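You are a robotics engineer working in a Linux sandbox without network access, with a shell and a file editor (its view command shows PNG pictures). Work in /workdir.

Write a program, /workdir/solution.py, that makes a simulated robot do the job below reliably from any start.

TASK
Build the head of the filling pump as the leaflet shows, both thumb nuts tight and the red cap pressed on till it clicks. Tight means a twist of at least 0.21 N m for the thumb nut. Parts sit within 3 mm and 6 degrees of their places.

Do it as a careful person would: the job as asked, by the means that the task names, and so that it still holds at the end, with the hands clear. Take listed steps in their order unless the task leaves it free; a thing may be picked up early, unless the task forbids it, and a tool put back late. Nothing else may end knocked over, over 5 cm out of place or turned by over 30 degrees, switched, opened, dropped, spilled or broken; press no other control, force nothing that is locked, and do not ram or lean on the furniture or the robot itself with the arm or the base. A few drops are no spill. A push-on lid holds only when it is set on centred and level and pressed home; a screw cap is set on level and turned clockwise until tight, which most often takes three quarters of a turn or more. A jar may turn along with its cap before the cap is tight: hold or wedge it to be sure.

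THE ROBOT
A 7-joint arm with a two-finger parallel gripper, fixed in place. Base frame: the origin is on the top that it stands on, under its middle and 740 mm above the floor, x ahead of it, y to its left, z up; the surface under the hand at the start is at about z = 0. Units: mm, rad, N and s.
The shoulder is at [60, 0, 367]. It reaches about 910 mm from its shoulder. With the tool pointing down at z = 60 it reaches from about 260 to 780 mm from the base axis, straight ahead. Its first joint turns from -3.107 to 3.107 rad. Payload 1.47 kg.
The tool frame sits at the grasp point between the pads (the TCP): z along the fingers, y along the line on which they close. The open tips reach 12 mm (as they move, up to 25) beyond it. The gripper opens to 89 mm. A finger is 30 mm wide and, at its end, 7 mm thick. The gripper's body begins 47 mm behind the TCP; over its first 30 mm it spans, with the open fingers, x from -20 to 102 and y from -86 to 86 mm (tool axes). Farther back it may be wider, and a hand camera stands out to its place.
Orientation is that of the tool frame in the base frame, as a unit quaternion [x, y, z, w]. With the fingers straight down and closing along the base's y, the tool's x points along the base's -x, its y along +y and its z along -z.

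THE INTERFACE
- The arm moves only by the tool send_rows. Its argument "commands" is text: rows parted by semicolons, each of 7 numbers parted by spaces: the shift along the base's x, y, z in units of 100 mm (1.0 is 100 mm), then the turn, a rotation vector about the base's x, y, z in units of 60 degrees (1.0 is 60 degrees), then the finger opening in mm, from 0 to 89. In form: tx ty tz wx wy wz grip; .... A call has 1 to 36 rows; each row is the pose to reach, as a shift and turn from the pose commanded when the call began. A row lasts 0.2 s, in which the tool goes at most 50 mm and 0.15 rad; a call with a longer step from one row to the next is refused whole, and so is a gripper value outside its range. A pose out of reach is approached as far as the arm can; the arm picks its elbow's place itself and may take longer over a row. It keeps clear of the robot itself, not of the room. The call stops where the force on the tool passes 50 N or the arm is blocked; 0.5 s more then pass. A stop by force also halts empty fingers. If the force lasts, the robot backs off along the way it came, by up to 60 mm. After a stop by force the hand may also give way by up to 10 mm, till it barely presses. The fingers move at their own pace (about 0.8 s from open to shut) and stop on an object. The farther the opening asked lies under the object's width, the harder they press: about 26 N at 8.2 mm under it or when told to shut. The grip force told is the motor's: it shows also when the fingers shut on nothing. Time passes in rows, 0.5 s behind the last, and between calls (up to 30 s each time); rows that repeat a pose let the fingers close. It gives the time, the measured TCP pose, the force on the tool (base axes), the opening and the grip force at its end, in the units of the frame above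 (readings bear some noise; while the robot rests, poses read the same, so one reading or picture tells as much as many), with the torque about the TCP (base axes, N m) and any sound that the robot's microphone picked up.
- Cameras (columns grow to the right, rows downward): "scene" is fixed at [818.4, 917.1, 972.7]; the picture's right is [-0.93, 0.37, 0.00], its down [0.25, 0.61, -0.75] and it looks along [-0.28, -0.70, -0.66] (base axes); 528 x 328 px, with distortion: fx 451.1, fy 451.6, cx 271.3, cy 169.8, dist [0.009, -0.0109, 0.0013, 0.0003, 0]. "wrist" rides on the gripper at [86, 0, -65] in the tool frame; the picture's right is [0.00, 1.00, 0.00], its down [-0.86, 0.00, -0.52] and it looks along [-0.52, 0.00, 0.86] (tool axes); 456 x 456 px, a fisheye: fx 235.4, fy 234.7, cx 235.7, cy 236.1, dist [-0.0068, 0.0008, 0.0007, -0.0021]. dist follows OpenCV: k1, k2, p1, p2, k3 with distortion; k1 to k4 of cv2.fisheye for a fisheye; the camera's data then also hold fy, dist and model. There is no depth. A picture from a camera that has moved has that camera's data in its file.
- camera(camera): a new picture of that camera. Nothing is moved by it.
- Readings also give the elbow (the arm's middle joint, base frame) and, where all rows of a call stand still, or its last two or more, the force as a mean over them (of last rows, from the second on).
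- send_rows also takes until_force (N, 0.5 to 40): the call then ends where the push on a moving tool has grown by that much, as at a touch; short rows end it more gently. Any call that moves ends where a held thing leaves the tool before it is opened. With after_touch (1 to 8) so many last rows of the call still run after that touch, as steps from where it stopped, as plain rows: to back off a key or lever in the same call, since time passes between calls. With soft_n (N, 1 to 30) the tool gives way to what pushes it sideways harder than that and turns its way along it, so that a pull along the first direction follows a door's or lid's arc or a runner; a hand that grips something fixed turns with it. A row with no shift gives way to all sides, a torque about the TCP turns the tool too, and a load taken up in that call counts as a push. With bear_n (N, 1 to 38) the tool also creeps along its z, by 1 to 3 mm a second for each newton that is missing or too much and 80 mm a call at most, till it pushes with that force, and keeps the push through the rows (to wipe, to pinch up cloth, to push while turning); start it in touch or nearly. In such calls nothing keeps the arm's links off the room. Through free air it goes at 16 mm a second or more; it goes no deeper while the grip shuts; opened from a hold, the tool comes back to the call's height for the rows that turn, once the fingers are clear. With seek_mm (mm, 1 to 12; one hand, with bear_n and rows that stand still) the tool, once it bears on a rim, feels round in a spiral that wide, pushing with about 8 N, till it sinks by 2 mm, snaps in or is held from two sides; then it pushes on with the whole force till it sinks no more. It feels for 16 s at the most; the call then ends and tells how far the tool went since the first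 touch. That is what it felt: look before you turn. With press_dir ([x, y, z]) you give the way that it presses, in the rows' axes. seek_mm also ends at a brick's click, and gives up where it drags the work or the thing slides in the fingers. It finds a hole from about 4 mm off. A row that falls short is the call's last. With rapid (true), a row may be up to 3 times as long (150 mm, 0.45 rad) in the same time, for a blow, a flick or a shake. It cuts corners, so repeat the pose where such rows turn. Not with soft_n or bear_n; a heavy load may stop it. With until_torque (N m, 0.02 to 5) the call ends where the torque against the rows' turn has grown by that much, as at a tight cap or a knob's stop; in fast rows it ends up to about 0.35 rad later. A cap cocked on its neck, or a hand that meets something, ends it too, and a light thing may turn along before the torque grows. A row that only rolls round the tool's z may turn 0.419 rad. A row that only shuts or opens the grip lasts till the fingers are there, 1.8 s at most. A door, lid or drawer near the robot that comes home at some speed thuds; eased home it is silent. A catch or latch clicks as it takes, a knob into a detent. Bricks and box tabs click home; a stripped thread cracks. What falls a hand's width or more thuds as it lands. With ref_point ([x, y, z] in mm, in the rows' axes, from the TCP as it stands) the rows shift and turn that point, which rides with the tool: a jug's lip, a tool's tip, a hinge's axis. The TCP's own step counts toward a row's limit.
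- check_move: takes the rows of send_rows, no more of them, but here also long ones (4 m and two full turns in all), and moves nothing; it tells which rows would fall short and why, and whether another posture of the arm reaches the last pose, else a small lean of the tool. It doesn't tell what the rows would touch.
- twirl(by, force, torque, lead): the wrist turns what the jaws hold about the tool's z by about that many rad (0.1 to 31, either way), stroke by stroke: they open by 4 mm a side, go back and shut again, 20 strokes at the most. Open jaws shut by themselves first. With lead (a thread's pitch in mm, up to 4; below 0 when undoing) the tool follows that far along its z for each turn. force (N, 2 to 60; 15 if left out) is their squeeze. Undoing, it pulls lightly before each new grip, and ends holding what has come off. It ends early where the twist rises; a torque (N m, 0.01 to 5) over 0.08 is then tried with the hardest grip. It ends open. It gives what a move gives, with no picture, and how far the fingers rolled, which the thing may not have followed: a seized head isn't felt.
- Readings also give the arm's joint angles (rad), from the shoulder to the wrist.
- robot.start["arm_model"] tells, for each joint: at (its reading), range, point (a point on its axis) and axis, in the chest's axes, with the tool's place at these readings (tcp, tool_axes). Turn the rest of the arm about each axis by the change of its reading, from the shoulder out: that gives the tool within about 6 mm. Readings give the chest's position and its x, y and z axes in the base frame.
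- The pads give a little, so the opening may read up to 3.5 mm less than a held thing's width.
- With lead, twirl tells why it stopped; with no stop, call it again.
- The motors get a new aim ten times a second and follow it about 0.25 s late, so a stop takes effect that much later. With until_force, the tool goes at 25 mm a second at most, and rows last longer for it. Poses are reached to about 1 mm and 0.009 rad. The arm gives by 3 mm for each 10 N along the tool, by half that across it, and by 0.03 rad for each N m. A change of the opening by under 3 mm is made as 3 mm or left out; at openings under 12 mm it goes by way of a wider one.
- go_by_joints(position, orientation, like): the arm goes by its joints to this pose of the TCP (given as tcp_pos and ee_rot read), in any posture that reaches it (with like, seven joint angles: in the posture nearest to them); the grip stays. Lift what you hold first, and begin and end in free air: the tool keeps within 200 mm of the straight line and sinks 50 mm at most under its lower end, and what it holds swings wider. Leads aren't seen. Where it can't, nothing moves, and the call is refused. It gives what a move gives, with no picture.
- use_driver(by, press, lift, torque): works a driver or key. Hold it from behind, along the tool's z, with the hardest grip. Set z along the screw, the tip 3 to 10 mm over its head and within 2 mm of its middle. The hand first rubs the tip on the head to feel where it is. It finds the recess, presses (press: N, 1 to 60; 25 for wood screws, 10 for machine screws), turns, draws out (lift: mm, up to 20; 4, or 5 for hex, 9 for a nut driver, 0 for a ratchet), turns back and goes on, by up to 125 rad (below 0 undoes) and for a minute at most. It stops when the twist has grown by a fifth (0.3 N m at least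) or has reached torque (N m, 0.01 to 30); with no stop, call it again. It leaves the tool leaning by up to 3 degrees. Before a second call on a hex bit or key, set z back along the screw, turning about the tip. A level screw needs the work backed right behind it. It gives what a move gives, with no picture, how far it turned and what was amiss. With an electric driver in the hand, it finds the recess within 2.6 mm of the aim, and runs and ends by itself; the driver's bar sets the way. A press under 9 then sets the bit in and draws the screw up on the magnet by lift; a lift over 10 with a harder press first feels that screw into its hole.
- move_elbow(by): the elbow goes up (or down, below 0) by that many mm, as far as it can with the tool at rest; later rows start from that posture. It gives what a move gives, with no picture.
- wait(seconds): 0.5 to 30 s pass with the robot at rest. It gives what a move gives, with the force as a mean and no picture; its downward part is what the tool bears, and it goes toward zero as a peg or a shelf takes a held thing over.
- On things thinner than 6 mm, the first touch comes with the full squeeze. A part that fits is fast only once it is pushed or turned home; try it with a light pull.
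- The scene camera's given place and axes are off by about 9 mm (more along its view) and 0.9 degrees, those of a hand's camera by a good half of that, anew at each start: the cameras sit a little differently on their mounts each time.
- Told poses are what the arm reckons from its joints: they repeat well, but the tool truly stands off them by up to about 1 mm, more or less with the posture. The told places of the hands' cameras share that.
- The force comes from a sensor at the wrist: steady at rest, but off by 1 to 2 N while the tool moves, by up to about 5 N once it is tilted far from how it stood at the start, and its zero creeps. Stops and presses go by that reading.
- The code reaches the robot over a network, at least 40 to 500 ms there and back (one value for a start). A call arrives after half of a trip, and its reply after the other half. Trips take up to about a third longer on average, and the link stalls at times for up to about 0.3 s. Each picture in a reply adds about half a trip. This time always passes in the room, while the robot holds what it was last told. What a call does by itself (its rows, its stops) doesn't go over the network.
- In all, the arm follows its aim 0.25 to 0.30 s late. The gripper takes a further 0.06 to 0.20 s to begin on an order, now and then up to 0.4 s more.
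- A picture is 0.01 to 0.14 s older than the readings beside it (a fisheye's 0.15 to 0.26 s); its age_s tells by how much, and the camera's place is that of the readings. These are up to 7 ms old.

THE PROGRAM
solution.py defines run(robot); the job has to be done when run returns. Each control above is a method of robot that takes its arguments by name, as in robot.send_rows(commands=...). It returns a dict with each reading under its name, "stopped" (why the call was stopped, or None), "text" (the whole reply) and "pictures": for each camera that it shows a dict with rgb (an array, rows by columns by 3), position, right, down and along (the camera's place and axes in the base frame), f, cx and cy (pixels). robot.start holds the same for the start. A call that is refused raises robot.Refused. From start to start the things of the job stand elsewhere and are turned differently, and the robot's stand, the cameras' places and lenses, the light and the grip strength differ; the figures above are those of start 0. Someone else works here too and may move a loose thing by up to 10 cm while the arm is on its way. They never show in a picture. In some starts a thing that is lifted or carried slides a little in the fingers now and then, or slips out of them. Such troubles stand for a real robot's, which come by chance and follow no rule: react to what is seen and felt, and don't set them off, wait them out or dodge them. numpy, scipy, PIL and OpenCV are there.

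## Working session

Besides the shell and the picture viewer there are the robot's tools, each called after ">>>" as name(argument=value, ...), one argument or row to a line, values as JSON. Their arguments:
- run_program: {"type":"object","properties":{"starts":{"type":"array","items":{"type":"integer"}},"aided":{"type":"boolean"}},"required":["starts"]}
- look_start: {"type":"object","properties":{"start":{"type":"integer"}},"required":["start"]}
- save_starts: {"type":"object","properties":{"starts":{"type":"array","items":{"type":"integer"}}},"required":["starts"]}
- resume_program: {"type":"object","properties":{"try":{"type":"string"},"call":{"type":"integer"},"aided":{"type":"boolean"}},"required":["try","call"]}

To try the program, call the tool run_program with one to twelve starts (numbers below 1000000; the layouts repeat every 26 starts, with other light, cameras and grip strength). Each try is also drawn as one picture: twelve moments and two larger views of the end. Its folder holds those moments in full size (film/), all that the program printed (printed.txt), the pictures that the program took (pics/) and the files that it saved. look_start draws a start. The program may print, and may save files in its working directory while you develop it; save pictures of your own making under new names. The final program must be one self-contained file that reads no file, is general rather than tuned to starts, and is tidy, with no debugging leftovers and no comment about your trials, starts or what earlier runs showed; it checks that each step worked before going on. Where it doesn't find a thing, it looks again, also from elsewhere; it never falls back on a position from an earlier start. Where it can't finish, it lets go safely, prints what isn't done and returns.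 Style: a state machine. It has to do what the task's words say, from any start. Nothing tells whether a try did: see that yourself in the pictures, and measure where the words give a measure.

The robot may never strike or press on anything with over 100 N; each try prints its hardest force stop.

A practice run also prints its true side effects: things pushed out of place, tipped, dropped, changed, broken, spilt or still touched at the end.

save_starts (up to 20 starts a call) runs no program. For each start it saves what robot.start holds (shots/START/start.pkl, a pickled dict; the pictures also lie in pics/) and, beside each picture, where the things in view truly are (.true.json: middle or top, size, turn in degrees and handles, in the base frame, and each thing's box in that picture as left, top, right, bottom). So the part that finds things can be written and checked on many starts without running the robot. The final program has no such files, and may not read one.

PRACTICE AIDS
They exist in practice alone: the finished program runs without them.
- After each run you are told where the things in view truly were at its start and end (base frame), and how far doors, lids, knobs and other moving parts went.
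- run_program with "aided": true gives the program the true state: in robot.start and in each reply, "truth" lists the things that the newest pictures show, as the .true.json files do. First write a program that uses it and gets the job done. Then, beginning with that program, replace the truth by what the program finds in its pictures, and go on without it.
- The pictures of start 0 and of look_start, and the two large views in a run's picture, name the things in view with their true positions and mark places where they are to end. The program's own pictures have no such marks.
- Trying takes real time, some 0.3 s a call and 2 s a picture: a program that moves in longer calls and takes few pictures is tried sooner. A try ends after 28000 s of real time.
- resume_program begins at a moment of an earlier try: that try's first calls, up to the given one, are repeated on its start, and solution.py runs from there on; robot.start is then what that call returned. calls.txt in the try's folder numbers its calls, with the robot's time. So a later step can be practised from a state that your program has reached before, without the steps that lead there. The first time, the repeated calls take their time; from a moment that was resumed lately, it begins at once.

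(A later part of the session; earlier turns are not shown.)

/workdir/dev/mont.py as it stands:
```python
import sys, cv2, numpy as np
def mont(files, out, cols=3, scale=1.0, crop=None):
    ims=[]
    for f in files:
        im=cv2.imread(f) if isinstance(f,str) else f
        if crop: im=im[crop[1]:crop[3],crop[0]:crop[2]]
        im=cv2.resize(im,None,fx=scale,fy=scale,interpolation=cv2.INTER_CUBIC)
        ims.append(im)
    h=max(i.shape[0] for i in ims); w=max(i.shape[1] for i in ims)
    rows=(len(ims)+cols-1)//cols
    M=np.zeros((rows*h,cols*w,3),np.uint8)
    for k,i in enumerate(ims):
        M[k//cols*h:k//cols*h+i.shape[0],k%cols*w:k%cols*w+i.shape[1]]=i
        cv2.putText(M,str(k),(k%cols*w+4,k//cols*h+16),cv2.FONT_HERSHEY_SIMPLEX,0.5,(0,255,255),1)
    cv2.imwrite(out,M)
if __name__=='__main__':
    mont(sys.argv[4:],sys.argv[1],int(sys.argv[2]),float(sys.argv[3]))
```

```bash
cd /workdir && cat src/60_assembly.py
```

```text
# ---------------------------------------------------------------- the job

LONGEST_SLIDE = 16.0
NUT_TORQUE = 0.3
NUT_PITCH = 1.25
CLICK_FORCE = 30.0
PATIENCE = 12
LONGEST_SEARCH = 24

# Where to try a part that does not go in: shifts along the pads and across them, and a twist.
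NUDGES = [(0, 0, 0), (-1.4, 0, 0), (1.4, 0, 0), (0, 1.2, 0), (0, -1.2, 0), (-2.8, 0, 0), (2.8, 0, 0),
          (-0.7, 0, 0.03), (0.7, 0, -0.03), (-4.2, 0, 0), (4.2, 0, 0)]
TURNING_GRIP = Grip(hand_frame((0, 0, 5 + fingertip(NUT_WIDTH)), 0), NUT_WIDTH + 6, 0)
PUSHING_GRIP = Grip(hand_frame((0, 0, CAP_KIND.height + fingertip(0)), 0), 0, 0)


class Assembly:
    """The state machine: each state does one thing, checks it, and returns the next state."""

    def __init__(self, robot):
        self.arm, self.table = Arm(robot), Table()
        self.views = [self.arm.first_view]
        self.part = self.plan = self.hold = self.goal = self.spot = None
        self.way_back, self.avoid, self.urgent = [], [], []
        self.setbacks = self.searches = 0
        self.felt_home = self.secured = False

    def run(self):
        state = self.survey
        while state:
            try:
                state = state()
            except Exception as trouble:
                state = None if state in (self.give_up, self.finish) else self.setback(trouble, self.recover)
        left = [step.kind.name for step in STEPS[len(self.table.fitted):]]
        print("Not done, still to be fitted: " + ", ".join(left) if left else "The pump head is built.")

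    # What the states are made of

    @property
    def step(self):
        return STEPS[len(self.table.fitted)]

    @property
    def seat(self):
        return self.table.housing.pose @ self.step.seat

    def setback(self, reason, state):
        print("Setback:", reason)
        self.setbacks += 1
        return state if self.setbacks <= PATIENCE else self.give_up

    def planner(self, *without):
        return Planner(self.arm, self.table.bodies(*without), self.avoid)

    def holding(self):
        return self.hold is not None and self.arm.gap > self.plan.grip.width - 4.5

    def travel(self, joints):
        """Goes to a posture through free air. False if the held part is lost on the way."""
        if joints is None:
            raise Stuck("out of reach")
        load = self.hold and Body(self.part.shape, self.hold)
        for stop in self.planner().route(joints, self.arm.gap, load):
            arrived = self.arm.swing(stop)
            if load and not self.holding():
                return False
            if not arrived:
                raise Stuck("the arm stopped on its way " + self.arm.stopped)
        return True

    def reach(self, stance):
        """Travels to where a stance's way begins; one that cannot be reached stays shunned."""
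        self.avoid.append(stance.tool)
        kept = self.travel(stance.open_way.joints)
        self.avoid.pop()
        return kept

    def look_from(self, joints):
        self.travel(joints)
        return self.arm.look()

    def descend(self, tool, way):
        """Goes in to a tool frame along its way, gently. False if something is in it."""
        self.way_back = []
        for last, frame in itertools.pairwise([*way.frames[::-1], Pose()]):
            self.way_back.insert(0, tool @ last)
            if not self.arm.move(tool @ frame, 5.0, until_force=6) and self.arm.tool.apart(tool)[0] > 2:
                return False
        return True

    def back_out(self):
        """Leaves by the way that is kept for it, gently round its corners."""
        while self.way_back:
            self.arm.move(self.way_back.pop(0), 10.0, **({"until_force": 10} if self.way_back else {}))

    def let_go(self, height):
        """Opens, and lifts the fingertips to this height or at least clear of the part."""
        self.hold = None
        self.arm.fingers(self.plan.grip.width + RELEASE_ROOM)
        self.way_back = [self.arm.tool.shifted(max(50, height - self.arm.tool((0, 0, 25))[2]) * UP)]
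        self.back_out()

    def hemmed_in(self, part):
        """Whether a part lies so near the pump that it could not be taken once the parts before it are fitted."""
        if part.kind in (BLOCK_KIND, PIN_KIND, self.step.kind) or part.clearance(self.table.housing, 90.0) >= 90:
            return False
        step, bodies = self.table.when_needed(part)
        return not Planner(self.arm, bodies).plan(part, *self.table.seats(step), rivals=0)

    def errands(self, parts):
        """What to move, where to and from how high, best first: a part to its seat, else to where it can be taken
        anew, else what lies next to it out of the way. Parts that would get hemmed in go before all of these."""
        table = self.table
        while self.urgent:
            part = self.urgent.pop()
            if part in table.loose:
                yield part, table.spare_places(part, part.kind.rests[0]), LIFT
        for part in parts:
            if part.ready:
                yield part, *table.seats(self.step)
        for rest, part in itertools.product(self.step.kind.rests, parts):
            yield part, table.spare_places(part, rest), LIFT
        for part in sorted(table.loose, key=lambda other: other.clearance(parts[0], 90.0)):
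            if part.kind not in (BLOCK_KIND, self.step.kind) and part.clearance(parts[0], 90.0) < 90:
                yield part, table.spare_places(part, part.kind.rests[0]), LIFT

    def bring(self, places, rise, state):
        """Takes the held part over the best of these places. The state to go on with; None if none will do."""
        put = self.planner().put(Grip(self.hold.inverse(), self.plan.grip.width, 0), places, rise)
        if put:
            self.goal = put.tool @ self.hold
            return state if self.reach(put) else self.lose
        return None

    def check_hold(self):
        if self.part.kind is not PIN_KIND:
            self.hold = fit_in_hand(self.part.kind, self.hold, self.arm.look(), self.table.bodies())

    def aim(self, height, along=0.0, across=0.0, twist=0.0):
        """The tool's frame that has the held part this high over its goal, and nudged so."""
        closing = unit((self.goal @ self.hold.inverse()).R[:, 1] * [1, 1, 0])
        place = slid(self.goal, (0, 0, twist)).shifted(height * UP + along * np.cross(closing, UP) + across * closing)
        return place @ self.hold.inverse()

    def height(self):
        return (self.arm.tool @ self.hold).p[2] - self.goal.p[2]

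    def sink(self):
        """Pushes the held part down for as long as it gives, slowly where it is to meet something."""
        rim, rest = self.step.rim, self.step.rest
        for depth, pace, force in ((max(rim - 4, rest + 2), 1.2, 6), (rest + 3, 2.5, 6), (rest - 4, 1.0, 4)):
            before = np.inf
            while self.holding() and depth + 0.8 < self.height() < before - 0.25:
                before = self.height()
                self.arm.shift((depth - before) * UP, pace, until_force=force, soft_n=2)
                if self.arm.stopped and self.height() < rest + 1.2:
                    return
            if self.height() > depth + 1.5:
                return

    def captive(self):
        """Whether the held part, eased off what it stands on, is held from two sides."""
        self.arm.shift(2.5 * UP, 1.5)
        middle, held = self.arm.tool, True
        for side in SIDES:
            self.arm.move(middle.shifted(3 * side * middle.R[:, 1]), 0.6, until_force=4)
            held &= bool(self.arm.stopped)
            self.arm.move(middle, 1.5)
        self.arm.shift(-6 * UP, 1.0, until_force=6, soft_n=2)
        return held

    def is_home(self):
        """Whether the held part has come to rest in its seat, even if it has slid in the fingers meanwhile."""
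        if self.height() > self.step.rest + 2:
            if self.part.kind is PIN_KIND:
                return self.height() < LONGEST_SLIDE and self.captive()
            self.check_hold()
        return self.height() < self.step.rest + 2

    def height_in_seat(self, expected):
        """How high the step's part is seen over its seat, by as many looks as that takes. None if it is not."""
        kind, others, views = self.step.kind, self.table.bodies(), [self.arm.look()]
        starts = [self.seat.shifted(height * UP) for height in (expected, *np.arange(0, self.step.rim + 4, 3.0))]
        while True:
            (score, pose), *fits = [fit_closely(kind, start, views, others) for start in starts]
            best, best_pose = max(fits, key=lambda fit: fit[0])
            if score > kind.least_support * (0.5 if len(views) == 3 else 1) and score > best - 0.08:
                return pose.p[2] - self.seat.p[2]
            if len(views) == 3:
                return best_pose.p[2] - self.seat.p[2] if best > kind.least_support else None
            spot = starts[0](kind.shape.middle)
            views.append(self.look_from(self.planner().vantage(spot, 200, [view.pose.p for view in views])))

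    def arm_at(self, tool):
        return best_posture(tool, self.arm.limits)[0]

    def stand_over(self, grip, height):
        """Brings the empty hand, by this grip, to the step's part at this height over its seat."""
        places = [self.seat.shifted(height * UP) @ spin for spin in self.step.kind.spins]
        stance = self.planner().put(grip, places, 50)
        if not stance:
            raise Stuck(f"no way to the {self.step.kind.name} in its seat")
        self.arm.fingers(grip.width and grip.width + 6)
        self.reach(stance)
        if not self.descend(stance.tool, stance.open_way):
            self.avoid.append(stance.tool)
            raise Stuck(f"the hand did not get to the {self.step.kind.name} in its seat")
        self.arm.trim(stance.tool)

    # The states

    def survey(self):
        side = -1 if bearing(self.arm.tool.p) > 0 else 1
        for angles, tilt in (([-80, -40, 0, 40, 80], -0.3), ([60, 20, -20, -60], -0.1)):
            self.views += [self.look_from(self.arm_at(ring_frame(side * a, tilt=tilt))) for a in np.radians(angles)]
            self.table.housing = find_housing(self.views, (300, 0), 560, 4.0)
            if self.table.housing:
                return self.measure
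        print("The pump is nowhere to be seen.")
        return self.give_up

    def measure(self):
        table, housing = self.table, self.table.housing
        table.fixed = [*ROBOT, housing]
        near = [self.look_from(self.arm_at(hand_frame(housing.pose.p + z * UP, bearing(housing.pose.p) + heading)))
                for heading, z in zip(spread(0, 2 * np.pi, 4), (225, 255, 225, 255))]
        clarity, pose, mount = calibrate(housing.pose.p, near, self.views)
        if clarity < 0.45:
            return self.setback("the pump is not clearly seen", self.survey)
        housing.pose, self.arm.mount[:] = pose, mount
        self.views += near
        table.fixed += filter(None, [Body(BACKDROP, pose), find_leaflet(self.views, housing)])
        self.urgent += filter(self.hemmed_in, table.take_stock(table.sight_upright(self.views), self.views))
        return self.choose

    def choose(self):
        table = self.table
        if len(table.fitted) == len(STEPS):
            return self.finish
        self.spot = table.next_spot()
        if self.spot is not None and self.searches < LONGEST_SEARCH:
            return self.inspect
        parts = table.of_kind(self.step.kind)
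        if not parts:
            state, self.searches = self.choose if table.bar == FOUND else self.give_up, 0
            table.relent()
            return self.setback(f"the {self.step.kind.name} is nowhere to be seen", state)
        parts.sort(key=lambda part: (part.middle[2] < DECK, -room_round(part, table.bodies(part, table.holder(part)), 60.0)))
        for part, places, rise in self.errands(parts):
            self.plan = places and self.planner(part).plan(part, places, rise)
            if self.plan:
                self.part, part.pose = part, self.plan.pick.tool @ self.plan.grip.tool.inverse()
                return self.approach
        if not self.avoid:
            table.doubt(parts[0])
        self.avoid.clear()
        return self.setback(f"no way to take the {self.step.kind.name}", self.choose)

    def inspect(self):
        views, self.searches = [], self.searches + 1
        self.arm.fingers(89)
        for distance in (270, 220, 180, 170):
            with contextlib.suppress(Stuck):
                views.append(self.look_from(self.planner().vantage(self.spot, distance, [view.pose.p for view in views])))
        if views:
            self.table.review(views, self.spot)
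            sightings = self.table.sight_around(views, self.spot)
            self.urgent += filter(self.hemmed_in, self.table.take_stock(sightings, views, [self.spot, *self.table.inspected]))
        return self.choose

    def approach(self):
        part, pick, planned = self.part, self.plan.pick, self.part.pose
        self.arm.fingers(pick.opening)
        self.reach(pick)
        steady = self.table.review([self.arm.look()], part.middle)
        distance, angle = part.pose.apart(planned)
        if not steady or distance > 3 or angle > 0.06:
            return self.setback("things are not where they were", self.choose)
        if self.descend(part.pose @ self.plan.grip.tool, pick.open_way):
            return self.grasp
        touched = bool(self.arm.stopped)
        self.back_out()
        self.avoid.append(pick.tool)
        if touched:
            self.table.doubt(part)
        return self.setback(f"the hand did not get to the {part.kind.name}", self.choose)

    def grasp(self):
        part, grip = self.part, self.plan.grip
        if not self.table.follow(part, [self.arm.look()], part.middle):
            self.back_out()
            return self.setback(f"the {part.kind.name} has gone", self.choose)
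        self.arm.trim(part.pose @ grip.tool)
        self.arm.fingers(grip.width - 10)
        if not -4 < self.arm.gap - grip.width < 2.5:
            self.arm.fingers(self.plan.pick.opening)
            self.back_out()
            self.table.doubt(part)
            return self.setback(f"the fingers missed the {part.kind.name}", self.choose)
        self.table.take(part)
        self.hold = self.arm.tool.inverse() @ part.pose
        self.secured = False
        self.way_back = [self.arm.tool @ frame for frame in self.plan.pick.loaded_way.frames]
        self.back_out()
        return self.carry

    def carry(self):
        if not self.holding():
            return self.lose
        self.check_hold()
        due = self.part.kind is self.step.kind and self.part.ready
        return due and self.bring(*self.table.seats(self.step), self.insert) or self.park

    def insert(self):
        step, self.way_back = self.step, [self.arm.tool]
        self.arm.move(self.aim(step.rim + 14), 5.0, until_force=6)
        if not self.holding():
            return self.lose
        self.check_hold()
        above = step.rim + 3
        for nudge in NUDGES:
            if self.arm.move(self.aim(above, *nudge), 2.0, until_force=6):
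                self.arm.trim(self.aim(above, *nudge))
            self.sink()
            self.felt_home = self.holding() and self.is_home()
            if not self.holding():
                return self.lose
            if self.felt_home:
                return self.press if step.kind is CAP_KIND else self.release
            above = max(step.rim, self.height()) + 3
            self.arm.shift((above - self.height()) * UP, 3.0)
        self.avoid.append(self.aim(0))
        self.back_out()
        return self.setback(f"the {step.kind.name} does not go in", self.park)

    def press(self):
        self.arm.shift((-self.height() - 12) * UP, 1.2, until_force=CLICK_FORCE)
        self.secured = bool(self.arm.heard)
        return self.release

    def release(self):
        self.let_go(ARRIVAL)
        return self.verify

    def verify(self):
        step = self.step
        height = self.height_in_seat(0 if self.secured else step.rest)
        if self.secured and (height is None or height > step.rest + 3):
            height = 0
        if height is None or height > step.rest + 3:
            self.felt_home = False
            self.table.suspect(step.kind, self.seat(step.kind.shape.middle) + (height or 0) * UP)
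            return self.setback(f"the {step.kind.name} is not in its seat", self.choose)
        self.part.pose = self.seat.shifted(height * UP)
        if step.rest and (height > 3 or not self.secured):
            return self.tighten if step.kind is NUT_KIND else self.push_home
        self.part.pose = self.seat
        self.table.fitted.append(self.part)
        self.felt_home, self.setbacks, self.searches, self.table.bar = False, 0, 0, FOUND
        self.avoid.clear()
        return self.choose

    def tighten(self):
        self.stand_over(TURNING_GRIP, self.part.pose.p[2] - self.seat.p[2])
        lowest_z = self.seat(TURNING_GRIP.tool.p)[2] - 2
        again, self.secured = self.secured, False
        for _ in range(6):
            if self.arm.tool.p[2] < lowest_z + 0.5:
                self.arm.shift(2 * UP, 2.0)
            left = float(np.clip(2 * np.pi * (self.arm.tool.p[2] - lowest_z) / NUT_PITCH, 3, 31))
            self.secured = "torque asked" in self.arm.twirl(by=left, lead=NUT_PITCH, torque=NUT_TORQUE)
            if self.secured:
                break
        self.way_back = [self.arm.tool.shifted(50 * UP)]
        self.back_out()
        return self.verify if self.secured and not again else self.setback("the nut is not yet tight and down", self.verify)

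    def push_home(self):
        self.stand_over(PUSHING_GRIP, self.step.rest + 3)
        self.arm.shift((-self.step.rest - 18) * UP, 1.2, until_force=CLICK_FORCE + 5)
        self.secured = bool(self.arm.heard or self.arm.stopped)
        self.back_out()
        return self.setback("the cap took a second push", self.verify)

    def park(self):
        for rest in self.part.kind.rests:
            state = self.bring(self.table.spare_places(self.part, rest), LIFT, self.set_down)
            if state:
                return state
        raise Stuck(f"nowhere to put the {self.part.kind.name}")

    def set_down(self):
        self.way_back = [self.arm.tool]
        self.arm.move(self.aim(LONGEST_SLIDE), 5.0, until_force=6)
        self.arm.move(self.aim(-SHORT_DROP - 3), 1.0, until_force=4)
        if not self.holding():
            return self.lose
        self.let_go(LIFT)
        self.table.suspect(self.part.kind, self.goal(self.part.shape.middle))
        return self.setback(f"the {self.part.kind.name} had to be set aside", self.choose)

    def lose(self):
        spot = (self.arm.tool @ self.hold)(self.part.shape.middle)
        self.let_go(ARRIVAL)
        self.felt_home = False
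        self.table.suspect(self.part.kind, spot)
        return self.setback(f"the {self.part.kind.name} slipped out", self.choose)

    def recover(self):
        self.back_out()
        if not self.table.occupied:
            return self.survey
        if self.hold:
            return self.carry
        return self.verify if self.felt_home else self.choose

    def give_up(self):
        self.back_out()
        if self.holding():
            with contextlib.suppress(Stuck):
                self.park()
            self.arm.shift((-4 - lowest(Body(self.part.shape, self.arm.tool @ self.hold))) * UP, 2.5, until_force=4)
            self.let_go(LIFT)
        return self.finish

    def finish(self):
        self.arm.shift(60 * UP, 10.0, until_force=10)
        return None


def run(robot):
    Assembly(robot).run()
```

```bash
cd /workdir && cat src/50_planner.py src/17_parts.py
```

```text
# ---------------------------------------------------------------- planning

LIFT = 95.0
TRAVEL_ROOM = 20.0
STEEPEST = 1.45
NARROW_ROOM = 6.0
NARROW_COST = 2.0
HIGHEST_COST = 12.0

# A way leads from a frame of the tool out to free air: its frames, in the tool's, and the posture at its end.
Way = collections.namedtuple("Way", "cost frames joints")
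# A frame of the tool at a part, with a way for the open hand and one for the hand with the part in it.
Stance = collections.namedtuple("Stance", "cost tool opening open_way loaded_way")
Plan = collections.namedtuple("Plan", "cost grip pick")


def tilt_cost(tilt):
    return np.where(tilt < STEEPEST, 1.2 * tilt ** 2, np.inf)


def bearing(point):
    return np.arctan2(point[1] - SHOULDER[1], point[0] - SHOULDER[0])


def ring_frame(angle, radius=390.0, tilt=-0.3):
    """High over the table, with the camera on the outer side."""
    return hand_frame(SHOULDER * [1, 1, 0] + polar(radius, angle, 345), angle + np.pi, tilt)


def room_round(body, others, enough):
    """The free distance round a body, counted up to `enough`."""
    for other in others:
        enough = body.clearance(other, enough)
        if enough < -3:
            break
    return enough


def ways_out(tool, rise):
    """The corners of ways from a tool frame to free air: up, leaning away from the arm, back, or aside first."""
    top, outward = rise * UP, bearing(tool.p)
    yield [tool.shifted(top)]
    for back in (-40 * tool.R[:, 2], -90 * tool.R[:, 2]):
        yield [tool.shifted(back), tool.shifted(back * [1, 1, 0] + top)]
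    for lean in (0.15, 0.3):
        leaning = Pose(tool.p, turn(polar(lean, outward + QUARTER)) @ tool.R)
        yield [tool.shifted(0.15 * top), leaning.shifted(0.65 * top), leaning.shifted(top)]
    for length, angle in itertools.product((15, 40, 90), outward + np.radians([0, 45, -45, 90, -90, 135, -135, 180])):
        yield [tool.shifted(shift) for shift in (4 * UP, polar(length, angle, 4), polar(length, angle, rise))]


def lowest(body):
    return (body.shape.wire @ body.pose.R[2]).min() + body.pose.p[2]


class Planner:
    """Finds postures and ways that keep hand, arm and load clear of these bodies, and off the shunned frames."""

    def __init__(self, arm, bodies, shunned=()):
        self.arm, self.bodies, self.shunned, self.strains = arm, bodies, shunned, {}

    def arm_room(self, joints):
        elbow, wrist, _ = chain(joints)
        points = np.linspace(elbow, wrist, 10)
        return min(points[:, 2].min(), *(body.shape.nearest(body.pose.local(points), 90)
                                         for body in self.bodies if body.shape is not COLUMN)) - 50

    def effort(self, tool):
        """What it costs the arm to hold the tool so."""
        key, tilt = (*np.round(tool.p / 12), *np.round(tool.R[:, ::2].ravel() * 30)), np.pi - tool.lean
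        if key not in self.strains:
            self.strains[key] = best_posture(tool, self.arm.limits)[1] if tilt < STEEPEST else np.inf
        return tilt_cost(tilt) + 0.5 * self.strains[key]

    def strain_along(self, frames):
        """How much the arm's strain grows while the tool goes through the frames, and its last posture."""
        joints, first = best_posture(frames[0], self.arm.limits)
        worst = first
        for frame in frames:
            last, (joints, effort) = joints, best_posture(frame, self.arm.limits, joints)
            if joints is None or np.abs(joints - last)[3:].max() > 0.5 or self.arm_room(joints) < 0:
                return np.inf, None
            worst = max(worst, effort)
        return worst - first, joints

    def way_out(self, tool, loads, ways, bound):
        """The easiest of the ways on which each load (shape, hold, bodies, room) keeps that room to those bodies."""
        best = None
        for count, way in enumerate(ways):
            cost = 0.1 * (len(way) - 1)
            if best and count > 4:
                break
            if cost < bound and room_round(Body(loads[0][0], way[-1]), self.bodies, 9.0) > 8:
                frames = [frame for a, b in itertools.pairwise([tool, *way]) for frame in strides(a, b, 14, 0.1)]
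                if all(room_round(Body(shape, frame @ hold), others, 2.0) > room
                       for frame in frames for shape, hold, others, room in loads):
                    effort, joints = self.strain_along([tool, *frames[::-2][::-1]])
                    if cost + 0.5 * effort < bound:
                        best = Way(cost + 0.5 * effort, [tool.inverse() @ frame for frame in way], joints)
                        bound = best.cost - 0.1
        return best

    def tightness(self, tool, grip, hand):
        """What it costs to work at a tool frame: for the arm, for want of room and for want of a view."""
        headroom = lowest(Body(hand_at(round(grip.width)), tool))
        room = room_round(Body(hand, tool), self.bodies, 12.0) if headroom > 1.2 else 0
        if room < 1.5 or any(far < 25 and angle < 0.45 for far, angle in map(tool.apart, self.shunned)):
            return np.inf
        pinched = tool([(0, 0, fingertip(grip.width) + beyond) for beyond in (-8, 2)])
        hidden = np.any([body.hides(pinched, tool(self.arm.camera.p)) for body in self.bodies], axis=0)
        return self.effort(tool) + 0.4 * max(0, 4 - headroom) + 2 / room - 2 / 12 + 0.6 * hidden.mean()

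    def options(self, grip, places, opening, bound):
        """The tool's best frames, with their costs, for the grip on a part in one of these frames."""
        hand = hand_at(round(opening))
        tools = [tool for place in places if tilt_cost(np.pi - (tool := place @ grip.tool).lean) < bound]
        tips = np.array([tool(fingertip_corners(round(opening))) for tool in tools]).reshape(-1, 8, 3)
        room = np.min([tips[..., 2], *(body.distance(tips) for body in self.bodies if body.shape is HOUSING)], axis=0)
        costs = [(self.tightness(tool, grip, hand), tool) for tool, free in zip(tools, room.min(1))
                 if free > 1.2 and self.effort(tool) < bound]
        return sorted((pair for pair in costs if pair[0] < bound), key=lambda pair: pair[0])[:5]

    def stance(self, grip, options, opening, part, rise, bound):
        """The first of these options that has ways in and out; with `part` given, to pick that up."""
        hand = hand_at(round(opening))
        for cost, tool in options:
            ways = list(itertools.islice(ways_out(tool, rise), None if part else 1))
            way = loaded = self.way_out(tool, [(hand, Pose(), self.bodies + [part] * bool(part), 1.2)], ways, bound - cost)
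            if way and part:
                others = [body for body in self.bodies if part.clearance(body, 0.0) > -4]
                loads = [(hand_at(round(grip.width)), Pose(), self.bodies, 1.2),
                         (part.shape, tool.inverse() @ part.pose, others, room_round(part, others, 2.0) - 0.5)]
                loaded = self.way_out(tool, loads, ways, bound - cost - way.cost)
            if loaded:
                return Stance(cost + way.cost + loaded.cost, tool, opening, way, loaded)
        return None

    def put(self, grip, places, rise, bound=np.inf):
        opening = grip.width + RELEASE_ROOM
        return self.stance(grip, self.options(grip, places, opening, bound), opening, None, rise, bound)

    def plan(self, part, places, rise, rivals=25):
        """The best grip by which to pick the part up and bring it to one of the places, of the first and some rivals."""
        kind, best, attempts = part.kind, None, 30
        starts = [part.pose @ alike for alike in kind.alike]
        pointing = np.array([grip.tool.R[:, 2] for grip in kind.grips])
        floors = np.array([grip.cost for grip in kind.grips])
        for frames in (starts, places):
            downward = (-pointing @ np.array([frame.R[2] for frame in frames]).T).max(1)
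            floors += tilt_cost(np.arccos(np.clip(downward, -1, 1)))
        floors = (floors[:, None] + [0, NARROW_COST]).ravel()
        for index in np.argsort(floors, kind="stable"):
            grip, bound = kind.grips[index // 2], best.cost - 0.1 if best else HIGHEST_COST
            if floors[index] >= bound or best and rivals <= 0 or attempts <= 0:
                break
            opening, cost = grip.width + (PICK_ROOM, NARROW_ROOM)[index % 2], grip.cost + NARROW_COST * (index % 2)
            options = self.options(grip, starts, opening, bound - cost)
            put = options and self.put(grip, places, rise, bound - cost - options[0][0])
            pick = put and self.stance(grip, options, opening, part, LIFT, bound - cost - put.cost)
            rivals, attempts = rivals - bool(best), attempts - bool(put)
            if pick:
                best = Plan(cost + pick.cost + put.cost, grip, pick)
        return best

    def route(self, goal, gap, load):
        """Postures to pass through, joint by joint, from the arm's present one to the goal."""
        start, limits = self.arm.joints, self.arm.limits

        def room(joints):
            tool = chain(joints)[2]
            pieces = [Body(hand_at(round(gap)), tool)] + ([Body(load.shape, tool @ load.pose)] if load else [])
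            return min(self.arm_room(joints) + TRAVEL_ROOM,
                       *(min(room_round(piece, self.bodies, TRAVEL_ROOM), lowest(piece)) for piece in pieces))

        ends = [(chain(joints)[2].p, room(joints)) for joints in (start, goal)]

        def passable(a, b):
            for joints in np.linspace(a, b, int(np.abs(b - a).max() / 0.04) + 4)[1:-1]:
                place = chain(joints)[2].p
                needed = min(free - 2 + 0.15 * np.linalg.norm(place - end) for end, free in ends)
                if room(joints) < min(needed, TRAVEL_ROOM - 1):
                    return False
            return True

        def raised(joints, height):
            tool = chain(joints)[2]
            return best_posture(tool.shifted(max(0, height - tool.p[2]) * UP), limits, joints)[0]

        def on_ring(joints, height):
            tool = chain(joints)[2]
            return best_posture(Pose(ring_frame(bearing(tool.p)).p * [1, 1, 0] + height * UP, tool.R), limits, joints)[0]

        def overhead(joints):
            return np.array([np.clip(bearing(chain(joints)[1]), *limits[0]), -0.3, 0.0, 1.9, *joints[4:]])

        routes = [[start, goal]]
        for height in (170, 230, 290, 360):
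            firsts, lasts = ([detour(joints, height) for detour in (raised, on_ring)] for joints in (start, goal))
            routes += [[start, stop, goal] for stop in firsts + lasts]
            routes += [[start, first, last, goal] for first in firsts for last in lasts]
        routes += [[start, raised(start, height), overhead(start), overhead(goal), raised(goal, height), goal]
                   for height in (0, 170, 230, 290)]
        for route in routes:
            if all(stop is not None for stop in route) and all(passable(a, b) for a, b in itertools.pairwise(route)):
                return [joints for a, b in itertools.pairwise(route) if np.abs(b - a).max() > 0.005
                        for joints in np.linspace(a, b, int(np.abs(b - a)[:6].max() / 1.1) + 2)[1:]]
        raise Stuck("no clear way")

    def vantage(self, spot, distance, used):
        """Joint angles from which the camera looks down on the spot, aslant from elsewhere if eyes were used before."""
        around = spot + np.concatenate([polar(radius, spread(0, 2 * np.pi, 8)) for radius in (15, 50, 100)])
        choices = []
        for heading, tilt in itertools.product(spread(0, 2 * np.pi, 12), (-0.3, 0.0, 0.35, 0.7)):
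            frame = hand_frame((0, 0, 0), heading, tilt)
            camera = frame @ self.arm.camera
            ray = camera.R @ unit([0, -0.25, 1])
            eye = spot - distance * ray
            tool = frame.shifted(eye - camera.p)
            joints, effort = best_posture(tool, self.arm.limits)
            if joints is not None:
                hidden = np.any([body.hides(around, eye) for body in self.bodies], axis=0).mean()
                again = sum(np.exp(-np.linalg.norm(eye - other) / 120) for other in used)
                slant = abs(np.arccos(-ray[2]) - (0.65 if used else 0.3))
                choices.append((0.5 * effort + 1.5 * slant + 3 * hidden + 3 * again, tool, joints))
        for _, tool, joints in sorted(choices, key=lambda choice: choice[0]):
            if room_round(Body(hand_at(89), tool), self.bodies, 30.0) > 25 and self.arm_room(joints) > 10:
                return joints
        return None
# ---------------------------------------------------------------- the parts

QUARTER = np.pi / 2
PAD_HALF = 15.0
PICK_ROOM = 12.0
RELEASE_ROOM = 8.0

# Fingers closing along a frame's x on the stretch zs of its z, where the part is that wide; margins: how near
# to the pads' edge that stretch may come, where their middle cannot get to it.
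Pinch = collections.namedtuple("Pinch", "frame width zs cost margins", defaults=[0.0, (1.0, 3.5, 5.5, 9.0)])
# The tool's frame in the part's.
Grip = collections.namedtuple("Grip", "tool width cost")


class Kind:
    """A sort of part: how it looks, how it may lie and how it may be held.

    folds: how often it repeats in a full turn, 0 if it is round. tint: the logarithms of its brightness,
    red to green and blue to green against the table's, then how far brightness and hue may stray.
    tumbles: the turns that bring it from upright to its other ways of lying. least_support: how well
    pictures must bear out its edges for it to be there.
    """

    def __init__(self, name, shape, folds, tint, pinches=(), tumbles=(), reversible=False, painted=None,
                 least_support=0.28):
        self.name, self.shape, self.folds, self.tint, self.pinches = name, shape, folds, tint, pinches
        self.reversible, self.painted, self.least_support = reversible, painted or shape, least_support
        self.height = shape.wire[:, 2].max()
        self.spins = [Pose.flat(0, 0, 0, yaw) for yaw in np.linspace(0, 2 * np.pi, folds or 24, endpoint=False)]
        reverse = Pose(self.height * UP, turn([0, np.pi, 0]))
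        self.alike = self.spins + [reverse @ spin for spin in self.spins if reversible]
        self.rests = [self.resting(turn(tumble)) for tumble in [(0, 0, 0), *tumbles]]

    def resting(self, axes):
        points = self.shape.wire @ axes.T
        return Pose(-np.append((points.min(0) + points.max(0))[:2] / 2, points[:, 2].min()), axes)

    def likeness(self, colour):
        red, green, blue = np.moveaxis(np.log(colour + 0.02), -1, 0)
        bright, warm, cold, stray, hue_stray = self.tint
        return np.exp(-0.5 * ((((red + green + blue) / 3 - bright) / stray) ** 2
                              + ((red - green - warm) ** 2 + (blue - green - cold) ** 2) / hue_stray ** 2))

    def attitudes(self):
        """The axes that it may have after a fall: a round part at any slant, another in one of its rests."""
        steepest = 90 if self.reversible else 180
        slants = [turn([angle, 0, 0]) for angle in np.radians(np.arange(0, steepest + 1, 15))]
        attitudes = []
        for axes in [rest.R for rest in self.rests] if self.folds else slants:
            sweep = 1 / self.folds if self.folds and abs(axes[2, 2]) > 0.9 else 1 if self.folds else np.hypot(*axes[2, :2])
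            period = 2 * np.pi * (sweep if self.folds else 1)
            attitudes += [turn(yaw * UP) @ axes for yaw in spread(0, period, sweep * min(1.5 * self.shape.radius, 72))]
        return attitudes

    def grips(self):
        """All ways to put the pads on it, the surest first."""
        grips, steepest = [], 180 if any(rest.R[2, 2] < -0.9 for rest in self.rests) else 90
        for pinch, side, pitch in itertools.product(self.pinches, (0, np.pi) if self.folds else (0,),
                                                    np.radians(np.arange(-steepest, steepest + 1, 10))):
            if pitch and pinch.frame.lean:
                continue
            frame, axes = pinch.frame @ Pose.flat(0, 0, 0, side - QUARTER), turn([0, np.pi - pitch, 0])
            line = spread(*pinch.zs, 2 * np.ptp(pinch.zs))[:, None] * UP
            end, inward = (pinch.zs[0], 1) if abs(pitch) < QUARTER + 0.01 else (pinch.zs[1], -1)
            asides = PAD_HALF * abs(np.cos(pitch)) - np.array(pinch.margins)
            for aside, inset in itertools.product([0, *asides, *-asides], (-2.0, 2.0, 4.5, 9.0)):
                tips = Pose((aside, 0, end + inward * (inset + PAD_HALF * abs(np.sin(pitch)))), axes)
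                x, _, z = tips.local(line).T
                pressed = (np.abs(x) < PAD_HALF - 1) & (z < -0.5) & (z > -28)
                tool = frame @ tips @ Pose(-fingertip(pinch.width) * UP)
                hand = Body(hand_at(round(pinch.width + PICK_ROOM)), tool)
                if pressed.sum() >= 9 and hand.clearance(Body(self.shape), 2.0) > 1:
                    cost = pinch.cost + 20 / min(pressed.sum(), 32) + 0.03 * abs(x[pressed].mean())
                    grips.append(Grip(tool, pinch.width, cost))
        return sorted(grips, key=lambda grip: grip.cost)


class Part(Body):
    def __init__(self, kind, pose):
        super().__init__(kind.shape, pose)
        self.kind = kind

    @property
    def ready(self):
        """Whether it can go straight to its seat; else it must first be stood up and looked at anew."""
        lean = min(self.pose.lean, np.pi - self.pose.lean) if self.kind.reversible else self.pose.lean
        return lean < 0.05 or self.kind.reversible and not self.kind.folds

    def resembles(self, other, distance, angle):
        """Whether the other lies within this distance and angle of it, turned alike or so that it looks alike."""
        axes = np.array([self.pose.R @ alike.R for alike in self.kind.alike])
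        cosines = (axes * other.pose.R).sum(1)[:, 0 if self.kind.folds else 2:].min(1)
        return np.linalg.norm(self.middle - other.middle) < distance and cosines.max() > np.cos(angle)


def by_ends(length, radius):
    """Pinches on the ends of a round part, for when it lies against something."""
    lying = Pose(length / 2 * UP, turn(ON_SIDE))
    return [Pinch(lying @ Pose.flat(0, 0, 0, side * QUARTER), length, (-radius, radius), 2.0) for side in SIDES]


ON_SIDE, ON_BACK, ON_END, OVER = (QUARTER, 0, 0), (-QUARTER, 0, 0), (0, QUARTER, 0), (np.pi, 0, 0)
TIPPING, ROCKING = (-1.15, 0, 0), (-1.565, 0.154, 0.154)
BLOCK_KIND = Kind("pin block", PIN_BLOCK, 2, (-0.8, -0.04, 0.06, 0.3, 0.1))
PIN_KIND = Kind("roller pin", PIN, 0, (0.0, -0.02, 0.03, 1.0, 0.08),
                [Pinch(Pose(), 10, (18, 43)), Pinch(Pose(), 10, (31, 43), 0.5, ()), *by_ends(44, 4)],
                [ON_SIDE], reversible=True, least_support=0.17)
ROLLER_KIND = Kind("roller", ROLLER, 0, (0.2, 0.02, -0.05, 0.3, 0.06),
                   [Pinch(Pose(), 26, (0, 22)), *by_ends(22, 12)], [ON_SIDE], reversible=True)
STAR_KIND = Kind("rotor star", STAR, 3, (-0.65, -0.44, 0.47, 0.6, 0.2),
                 [Pinch(Pose(), 24, (8, 18)), Pinch(Pose((0, -SOCKET_RADIUS, 0)), 19.2, (0, 8), 2.0)], [TIPPING, OVER])
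TRACK_KIND = Kind("curved track", TRACK, 1, (-0.85, 0.0, 0.02, 0.35, 0.1),
                  [*[Pinch(Pose.flat(*polar(49, QUARTER + a), QUARTER + a), 16, (28, 58), 2 * abs(a), ())
                     for a in (0, -0.4, 0.4, -0.8, 0.8)],
                   *[Pinch(Pose.flat(x, 0, 0, np.sign(x)), 24, (20, 58), 5.5, (4.0,)) for x in STUDS],
                   *[Pinch(Pose((0, 50, 29), turn(tumble)) @ Pose.flat(0, 0, 0, QUARTER), 58, (-7, 7), 4.0, ())
                     for tumble in (ON_SIDE, ON_BACK)]],
                  [ON_SIDE, ON_BACK, ROCKING], reversible=True)
GUIDE_KIND = Kind("tube guide", GUIDE, 2, (-0.45, -0.55, -0.36, 0.6, 0.2),
                  [Pinch(Pose.flat(0, 0, 0, QUARTER), 18, (14, 42), 0, ()), Pinch(Pose(), 70, (14, 42), 0.3, (9.0,))],
                  [ON_SIDE, OVER, ON_END])
COVER_KIND = Kind("cover", COVER, 2, (-0.28, 0.44, -0.49, 0.6, 0.2),
                  [Pinch(Pose((0, 41, 0)), 12, (6, 20), 0, ()), Pinch(Pose.flat(0, 41, 0, QUARTER), 28, (6, 20), 0.5, ())],
                  painted=LUGS)
NUT_KIND = Kind("thumb nut", NUT, 0, (0.0, -0.01, 0.03, 1.0, 0.07),
                [Pinch(Pose(), NUT_WIDTH, (6, 16)), *by_ends(16, 8)], [ON_SIDE, OVER])
CAP_KIND = Kind("red cap", CAP, 0, (-0.45, 0.72, -0.04, 0.6, 0.22),
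                [Pinch(Pose(), 22, (0, 16.5)), *by_ends(20, 8)], [ON_SIDE, OVER])

KINDS = [BLOCK_KIND, ROLLER_KIND, STAR_KIND, TRACK_KIND, GUIDE_KIND, COVER_KIND, NUT_KIND, CAP_KIND, PIN_KIND]

# The leaflet's steps: a part's seat in the housing's frame, how far above it the part first meets its
# guides, and how far above it the part comes to rest before it is screwed or pressed home.
Step = collections.namedtuple("Step", "kind seat rim rest", defaults=[0.0])
STEPS = [
    *[Step(PIN_KIND, Pose(polar(SOCKET_RADIUS, a, 75)), 11) for a in SOCKETS],
    *[Step(ROLLER_KIND, Pose(polar(SOCKET_RADIUS, a, 86)), 33) for a in SOCKETS],
    Step(STAR_KIND, Pose((0, 0, 108)), 41),
    Step(TRACK_KIND, Pose((0, 0, DECK)), 80.5),
    Step(GUIDE_KIND, Pose((0, FRAME_Y, DECK)), 8.5),
    Step(COVER_KIND, Pose((0, 0, 128)), 22.5),
    *[Step(NUT_KIND, Pose((x, 0, 134)), 16.5, 7.2) for x in STUDS],
    Step(CAP_KIND, Pose((0, 0, 136)), 13, 10),
]
```

```bash
cd /workdir && cat dev/lib.py | head -120; ls runs/027_start152 | head; sed -n 1,5p runs/027_start152/calls.txt; grep -nE "^ ?4(7[0-9]|8[0-7]) " runs/027_start152/trace.txt | cut -c1-220 | head -50
```

```text
import sys,pickle,glob,time; sys.path.insert(0,'dev')
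exec(compile(''.join(open(f).read()+'\n\n' for f in sorted(glob.glob('src/*.py'))),'solution','exec'))
from mont import mont
np.set_printoptions(precision=2,suppress=True,linewidth=160)
def load(run,mount=None):
    L=pickle.load(open(run+'/log.pkl','rb')); mount=np.zeros(6) if mount is None else mount; out=[]
    for c in L:
        if c.get('model')!='fisheye': continue
        v=View(c,Pose(c['tcp'],Rotation.from_quat(c['quat']).as_matrix()),c['gap'],mount); v.truth=c.get('truth'); v.note=c.get('note'); out.append(v)
    return out
def truth(views):
    T={}
    for v in views:
        for t in v.truth or []: T[(t['name'],tuple(t['centre']))]=t
    return list(T.values())
def overlay(v,bodies,zoom=3,pad=14,others=(),crop=True,r=1):
    uv=np.concatenate([v.pixels(b.pose(v.outline(b,others)[:,0])) for b in bodies])
    if not len(uv): uv=np.concatenate([v.pixels(b.pose(b.shape.wire)) for b in bodies])
    lo=np.clip(uv.min(0)-pad,0,440).astype(int); hi=np.clip(uv.max(0)+pad,lo+8,456).astype(int)
    if not crop: lo=np.array([0,0]); hi=np.array([456,456])
    im=cv2.resize(v.rgb[lo[1]:hi[1],lo[0]:hi[0],::-1].astype(np.uint8),None,fx=zoom,fy=zoom,interpolation=cv2.INTER_CUBIC)
    for p in (uv-lo+0.5)*zoom-0.5: cv2.circle(im,(int(round(p[0])),int(round(p[1]))),r,(0,255,255),-1)
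    return im
TSH={'roller pin':(PIN,0,4),'pump roller':(ROLLER,0,0),'rotor star':(STAR,6.5,0),'curved track':(TRACK,-22.5,0),'tube guide':(GUIDE,0,0),'pump cover':(COVER,0,0),'thumb nut':(NUT,0,0),'shaft cap':(CAP,0,0),'pin block':(PIN_BLOCK,0,0),'leaflet':(LEAFLET,0,0)}
def tbody(t):
    sh,dy,z=TSH[t['name']]
    return Body(sh,Pose.flat(*t['centre'][:2],t['foot_top_z'][0],np.radians(t['yaw']))@Pose((0,dy,0)))
def scene(s):
    R=pickle.load(open('dev/h.pkl','rb'))[s]
    V=load(f'runs/011_start{s}',R[2].copy())
    return V,Body(HOUSING,Pose.flat(*R[0][:2],0,R[1])),Body(LEAFLET,Pose.flat(*R[3][:2],0,R[4]))
KN={k.name:k for k in KINDS}
class _Rb:
    class Refused(Exception): pass
    start=pickle.load(open('shots/0/start.pkl','rb'))
def restore(v,joints=None):
    n=v.note; a=Assembly(_Rb); t=a.table; a.arm.mount[:]=n['mount']; v.mount=a.arm.mount
    t.housing=Body(HOUSING,Pose(*n['housing'])); t.fixed=[*ROBOT,t.housing,Body(BACKDROP,t.housing.pose)]+[Body(LEAFLET,Pose(*p)) for p in n['fixed'][3:][-1:]]
    t.loose=[Part(KN[k],Pose(*p)) for k,p in n['loose']]; t.fitted=[Part(KN[k],Pose(*p)) for k,p in n['fitted']]
    a.arm.tool=v.tool; a.arm.gap=40; a.arm.joints=best_posture(v.tool,a.arm.limits)[0] if joints is None else np.array(joints)
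    if n['kind']: a.part=Part(KN[n['kind']],Pose(*n['part']))
    a.hold=n['hold'] and Pose(*n['hold'])
    return a
TK={'roller pin':PIN_KIND,'pump roller':ROLLER_KIND,'rotor star':STAR_KIND,'curved track':TRACK_KIND,'tube guide':GUIDE_KIND,'pump cover':COVER_KIND,'thumb nut':NUT_KIND,'shaft cap':CAP_KIND,'pin block':BLOCK_KIND}
def layouts():
    import os
    D=pickle.load(open('dev/layouts.pkl','rb')) if os.path.exists('dev/layouts.pkl') else {}
    if len(D)==26: return D
    for f in sorted(glob.glob('runs/*/log.pkl')):
        s=int(f.split('start')[1].split('/')[0]); run=f[:-8]
        if s%26 in D or int(f[5:8])<11: continue
        if f[5:8]=='011': V,H,Lf=scene(s); D[s%26]=((H.pose.p,H.pose.R),[(Lf.pose.p,Lf.pose.R)],truth(V)); continue
        V=load(run); n=[v for v in V if v.note['housing'] and v.note['state'] not in('survey','measure')]
        if n and V[0].truth: D[s%26]=(n[0].note['housing'],n[0].note['fixed'][3:],truth(V[:9]))
    pickle.dump(D,open('dev/layouts.pkl','wb')); return D

def mkview(c):
    v=View(c,Pose(c['tcp'],Rotation.from_quat(c['quat']).as_matrix()),c['gap'],c['note']['mount']); v.truth=c.get('truth'); v.note=c['note']; return v
def bodies_of(n):
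    H=Body(HOUSING,Pose(*n['housing']))
    return [*ROBOT,H]+[Body(LEAFLET,Pose(*p)) for p in n['fixed'][3:][-1:]]+[Part(KN[k],Pose(*p)) for k,p in n['loose']+n['fitted']]
TN={v.name:k for k,v in TK.items()}
def true_middle(v,kind,near,reach=25):
    ts=[t for t in v.truth or [] if t['name']==TN[kind.name]]
    if not ts: return None
    ps=[tbody(t).pose(kind.shape.middle) if t['tilt']<5 else np.array(t['centre']) for t in ts]
    p=min(ps,key=lambda p:np.linalg.norm(p-near))
    return p if np.linalg.norm(p-near)<reach else None
def table_of(s):
    h,lf,T=layouts()[s]; t=Table(); t.housing=H=Body(HOUSING,Pose(*h)); t.fixed=[*ROBOT,H,Body(BACKDROP,H.pose)]+[Body(LEAFLET,Pose(*p)) for p in lf]
    for x in T:
        if x['name']=='leaflet': continue
        p=Part(TK[x['name']],tbody(x).pose)
        if not p.kind.folds: p.pose=Pose(p.pose.p,H.pose.R)
        if not any(o.kind is p.kind and o.pose.apart(p.pose)[0]<5 for o in t.loose): t.loose.append(p); t.occupied.append(p.middle)
    return t
def near_part(t,x,y): return min(t.loose,key=lambda p:np.linalg.norm(p.middle[:2]-(x,y)))
def topview(bodies,centre,reach=250,scale=1.0):
    n=int(2*reach*scale); im=np.full((n,n,3),255,np.uint8)
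    for b in bodies:
        w=b.pose(b.shape.wire); w=w[w[:,2]<260]
        for p in w:
            c=(int(255*min(1,p[2]/150)),0,int(255*(1-min(1,p[2]/150)))) if p[2]>=0 else (0,0,0)
            cv2.circle(im,(int((-(p[1]-centre[1])+reach)*scale),int((-(p[0]-centre[0])+reach)*scale)),0,c,-1)
    return im
def insp(name):
    """views, table, spot, unknown truths of a saved inspection"""
    V=[mkview(c) for c in pickle.load(open('dev/insp/%s.pkl'%name,'rb'))]; a=restore(V[-1]); t=a.table
    for v in V: v.mount=a.arm.mount
    import os; f='dev/hyp/mount%s.pkl'%name.split('_')[0]
    if os.path.exists(f) and int(name.split('_')[0])<128:
        m,p,R=pickle.load(open(f,'rb')); a.arm.mount[:]=m; ch=Pose(p,R)@t.housing.pose.inverse()
        if ch.apart(Pose())[1]<0.1:
            for b in [t.housing]+t.fitted: b.pose=ch@b.pose
    t.pins_in_block=sum(t.holder(p) is not p for p in t.loose) if t.of_kind(BLOCK_KIND) else max(0,3-len(t.fitted))
    t.occupied=[tbody(x).middle for x in layouts()[int(name.split('_')[0])%26][2] if x['name']!='leaflet']
    A=np.zeros((3,3)); b=np.zeros(3)
    for v in V:
        r=v.told.R@unit([0,-0.25,1]); M=np.eye(3)-np.outer(r,r); A+=M; b+=M@v.told.p
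    spot=np.linalg.solve(A+1e-4*np.eye(3),b)
    T={}
    for v in V:
        for x in v.truth or []:
            if x['name'] in TK and t.missing(TK[x['name']])>0 and all(np.linalg.norm(p.middle-x['centre'])>(13 if p.kind is STAR_KIND else 8) for p in t.loose+t.fitted if p.kind is TK[x['name']]):
                T[x['name'],tuple(np.round(np.array(x['centre'])/6))]=x
    return V,a,spot,list(T.values())
def crop(v,point,bodies=(),w=40,size=240,others=()):
    c=v.pixels(np.array(point,float)).astype(int); lo=np.clip(c-[w,w],0,456-2*w); z=size/2/w
    im=cv2.resize(v.rgb[lo[1]:lo[1]+2*w,lo[0]:lo[0]+2*w,::-1].astype(np.uint8),None,fx=z,fy=z,interpolation=cv2.INTER_CUBIC)
    for b in bodies:
        for q in (v.pixels(b.pose(v.outline(b,others)[:,0]))-lo+0.5)*z-0.5: cv2.circle(im,(int(round(q[0])),int(round(q[1]))),0,(0,255,255),-1)
    return im
calls.txt
film
film.png
log.pkl
pics
printed.txt
solution.py
trace.txt
1 3.9 s go_by_joints
2 4.4 s camera
3 6.8 s go_by_joints
4 7.4 s camera
5 9.7 s go_by_joints
397:470 1165   pic 99
398:470 1165    spot [321 -303 12] sight b nut 0.33 [320 -304 14] l90 off (1, 0) | b nut -0.08 [342 -300 8] l0 off (22, 90)
399:470 1165    truth ('b nut', (321.0, -304.0, 15.0), 90)
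400:470 1165    add thumb nut [320 -304 14] zaxis [-0.7 0.7 0.0] b 0.22
401:470 1165 == choose 11 tcp [354 -294 110]
402:470 1165 == approach 11 tcp [354 -294 110]
403:470 1165    thumb nut [319.9 -304.4 14.3] cost 4.52 tilt 20 tips [-0.0 4.1 18.1] w 28.5 ways 1 1 q [-1.30 0.11 0.50 2.83 0.37 -0.14 2.77]
404:474 1181   pic 100
405:474 1181    follow thumb nut True [320 -305 14] [0.4 -0.4 0.0] s 0.35
406:475 1187 == grasp 11 tcp [308 -291 33]
407:476 1187   pic 101
408:476 1187    follow thumb nut False [320 -305 14] [0.0 0.0 0.0] s 0.23
409:477 1190 Setback: the thumb nut has gone
410:477 1190 == choose 11 tcp [307 -291 128]
411:477 1190 == inspect 11 tcp [307 -291 128]
412:480 1197   pic 102
413:482 1202   pic 103
414:485 1208   pic 104
415:487 1212   pic 105
416:487 1212    spot [320 -305 12] sight b nut 0.36 [320 -304 14] l90 off (1, 0) | b nut 0.14 [319 -304 8] l0 off (7, 90) | b nut -0.02 [340 -301 8] l0 off (21, 90)
417:487 1212    truth ('b nut', (321.0, -304.0, 15.0), 90)
418:487 1212    add thumb nut [320 -304 14] zaxis [-0.7 0.7 0.0] b 0.24
419:487 1212 == choose 11 tcp [353 -295 110]
420:487 1212 == approach 11 tcp [353 -295 110]
421:487 1212    thumb nut [320.0 -304.0 14.3] cost 4.56 tilt 20 tips [-0.0 4.1 18.1] w 28.5 ways 1 1 q [-1.48 0.11 0.65 2.83 0.28 -0.14 2.77]
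```

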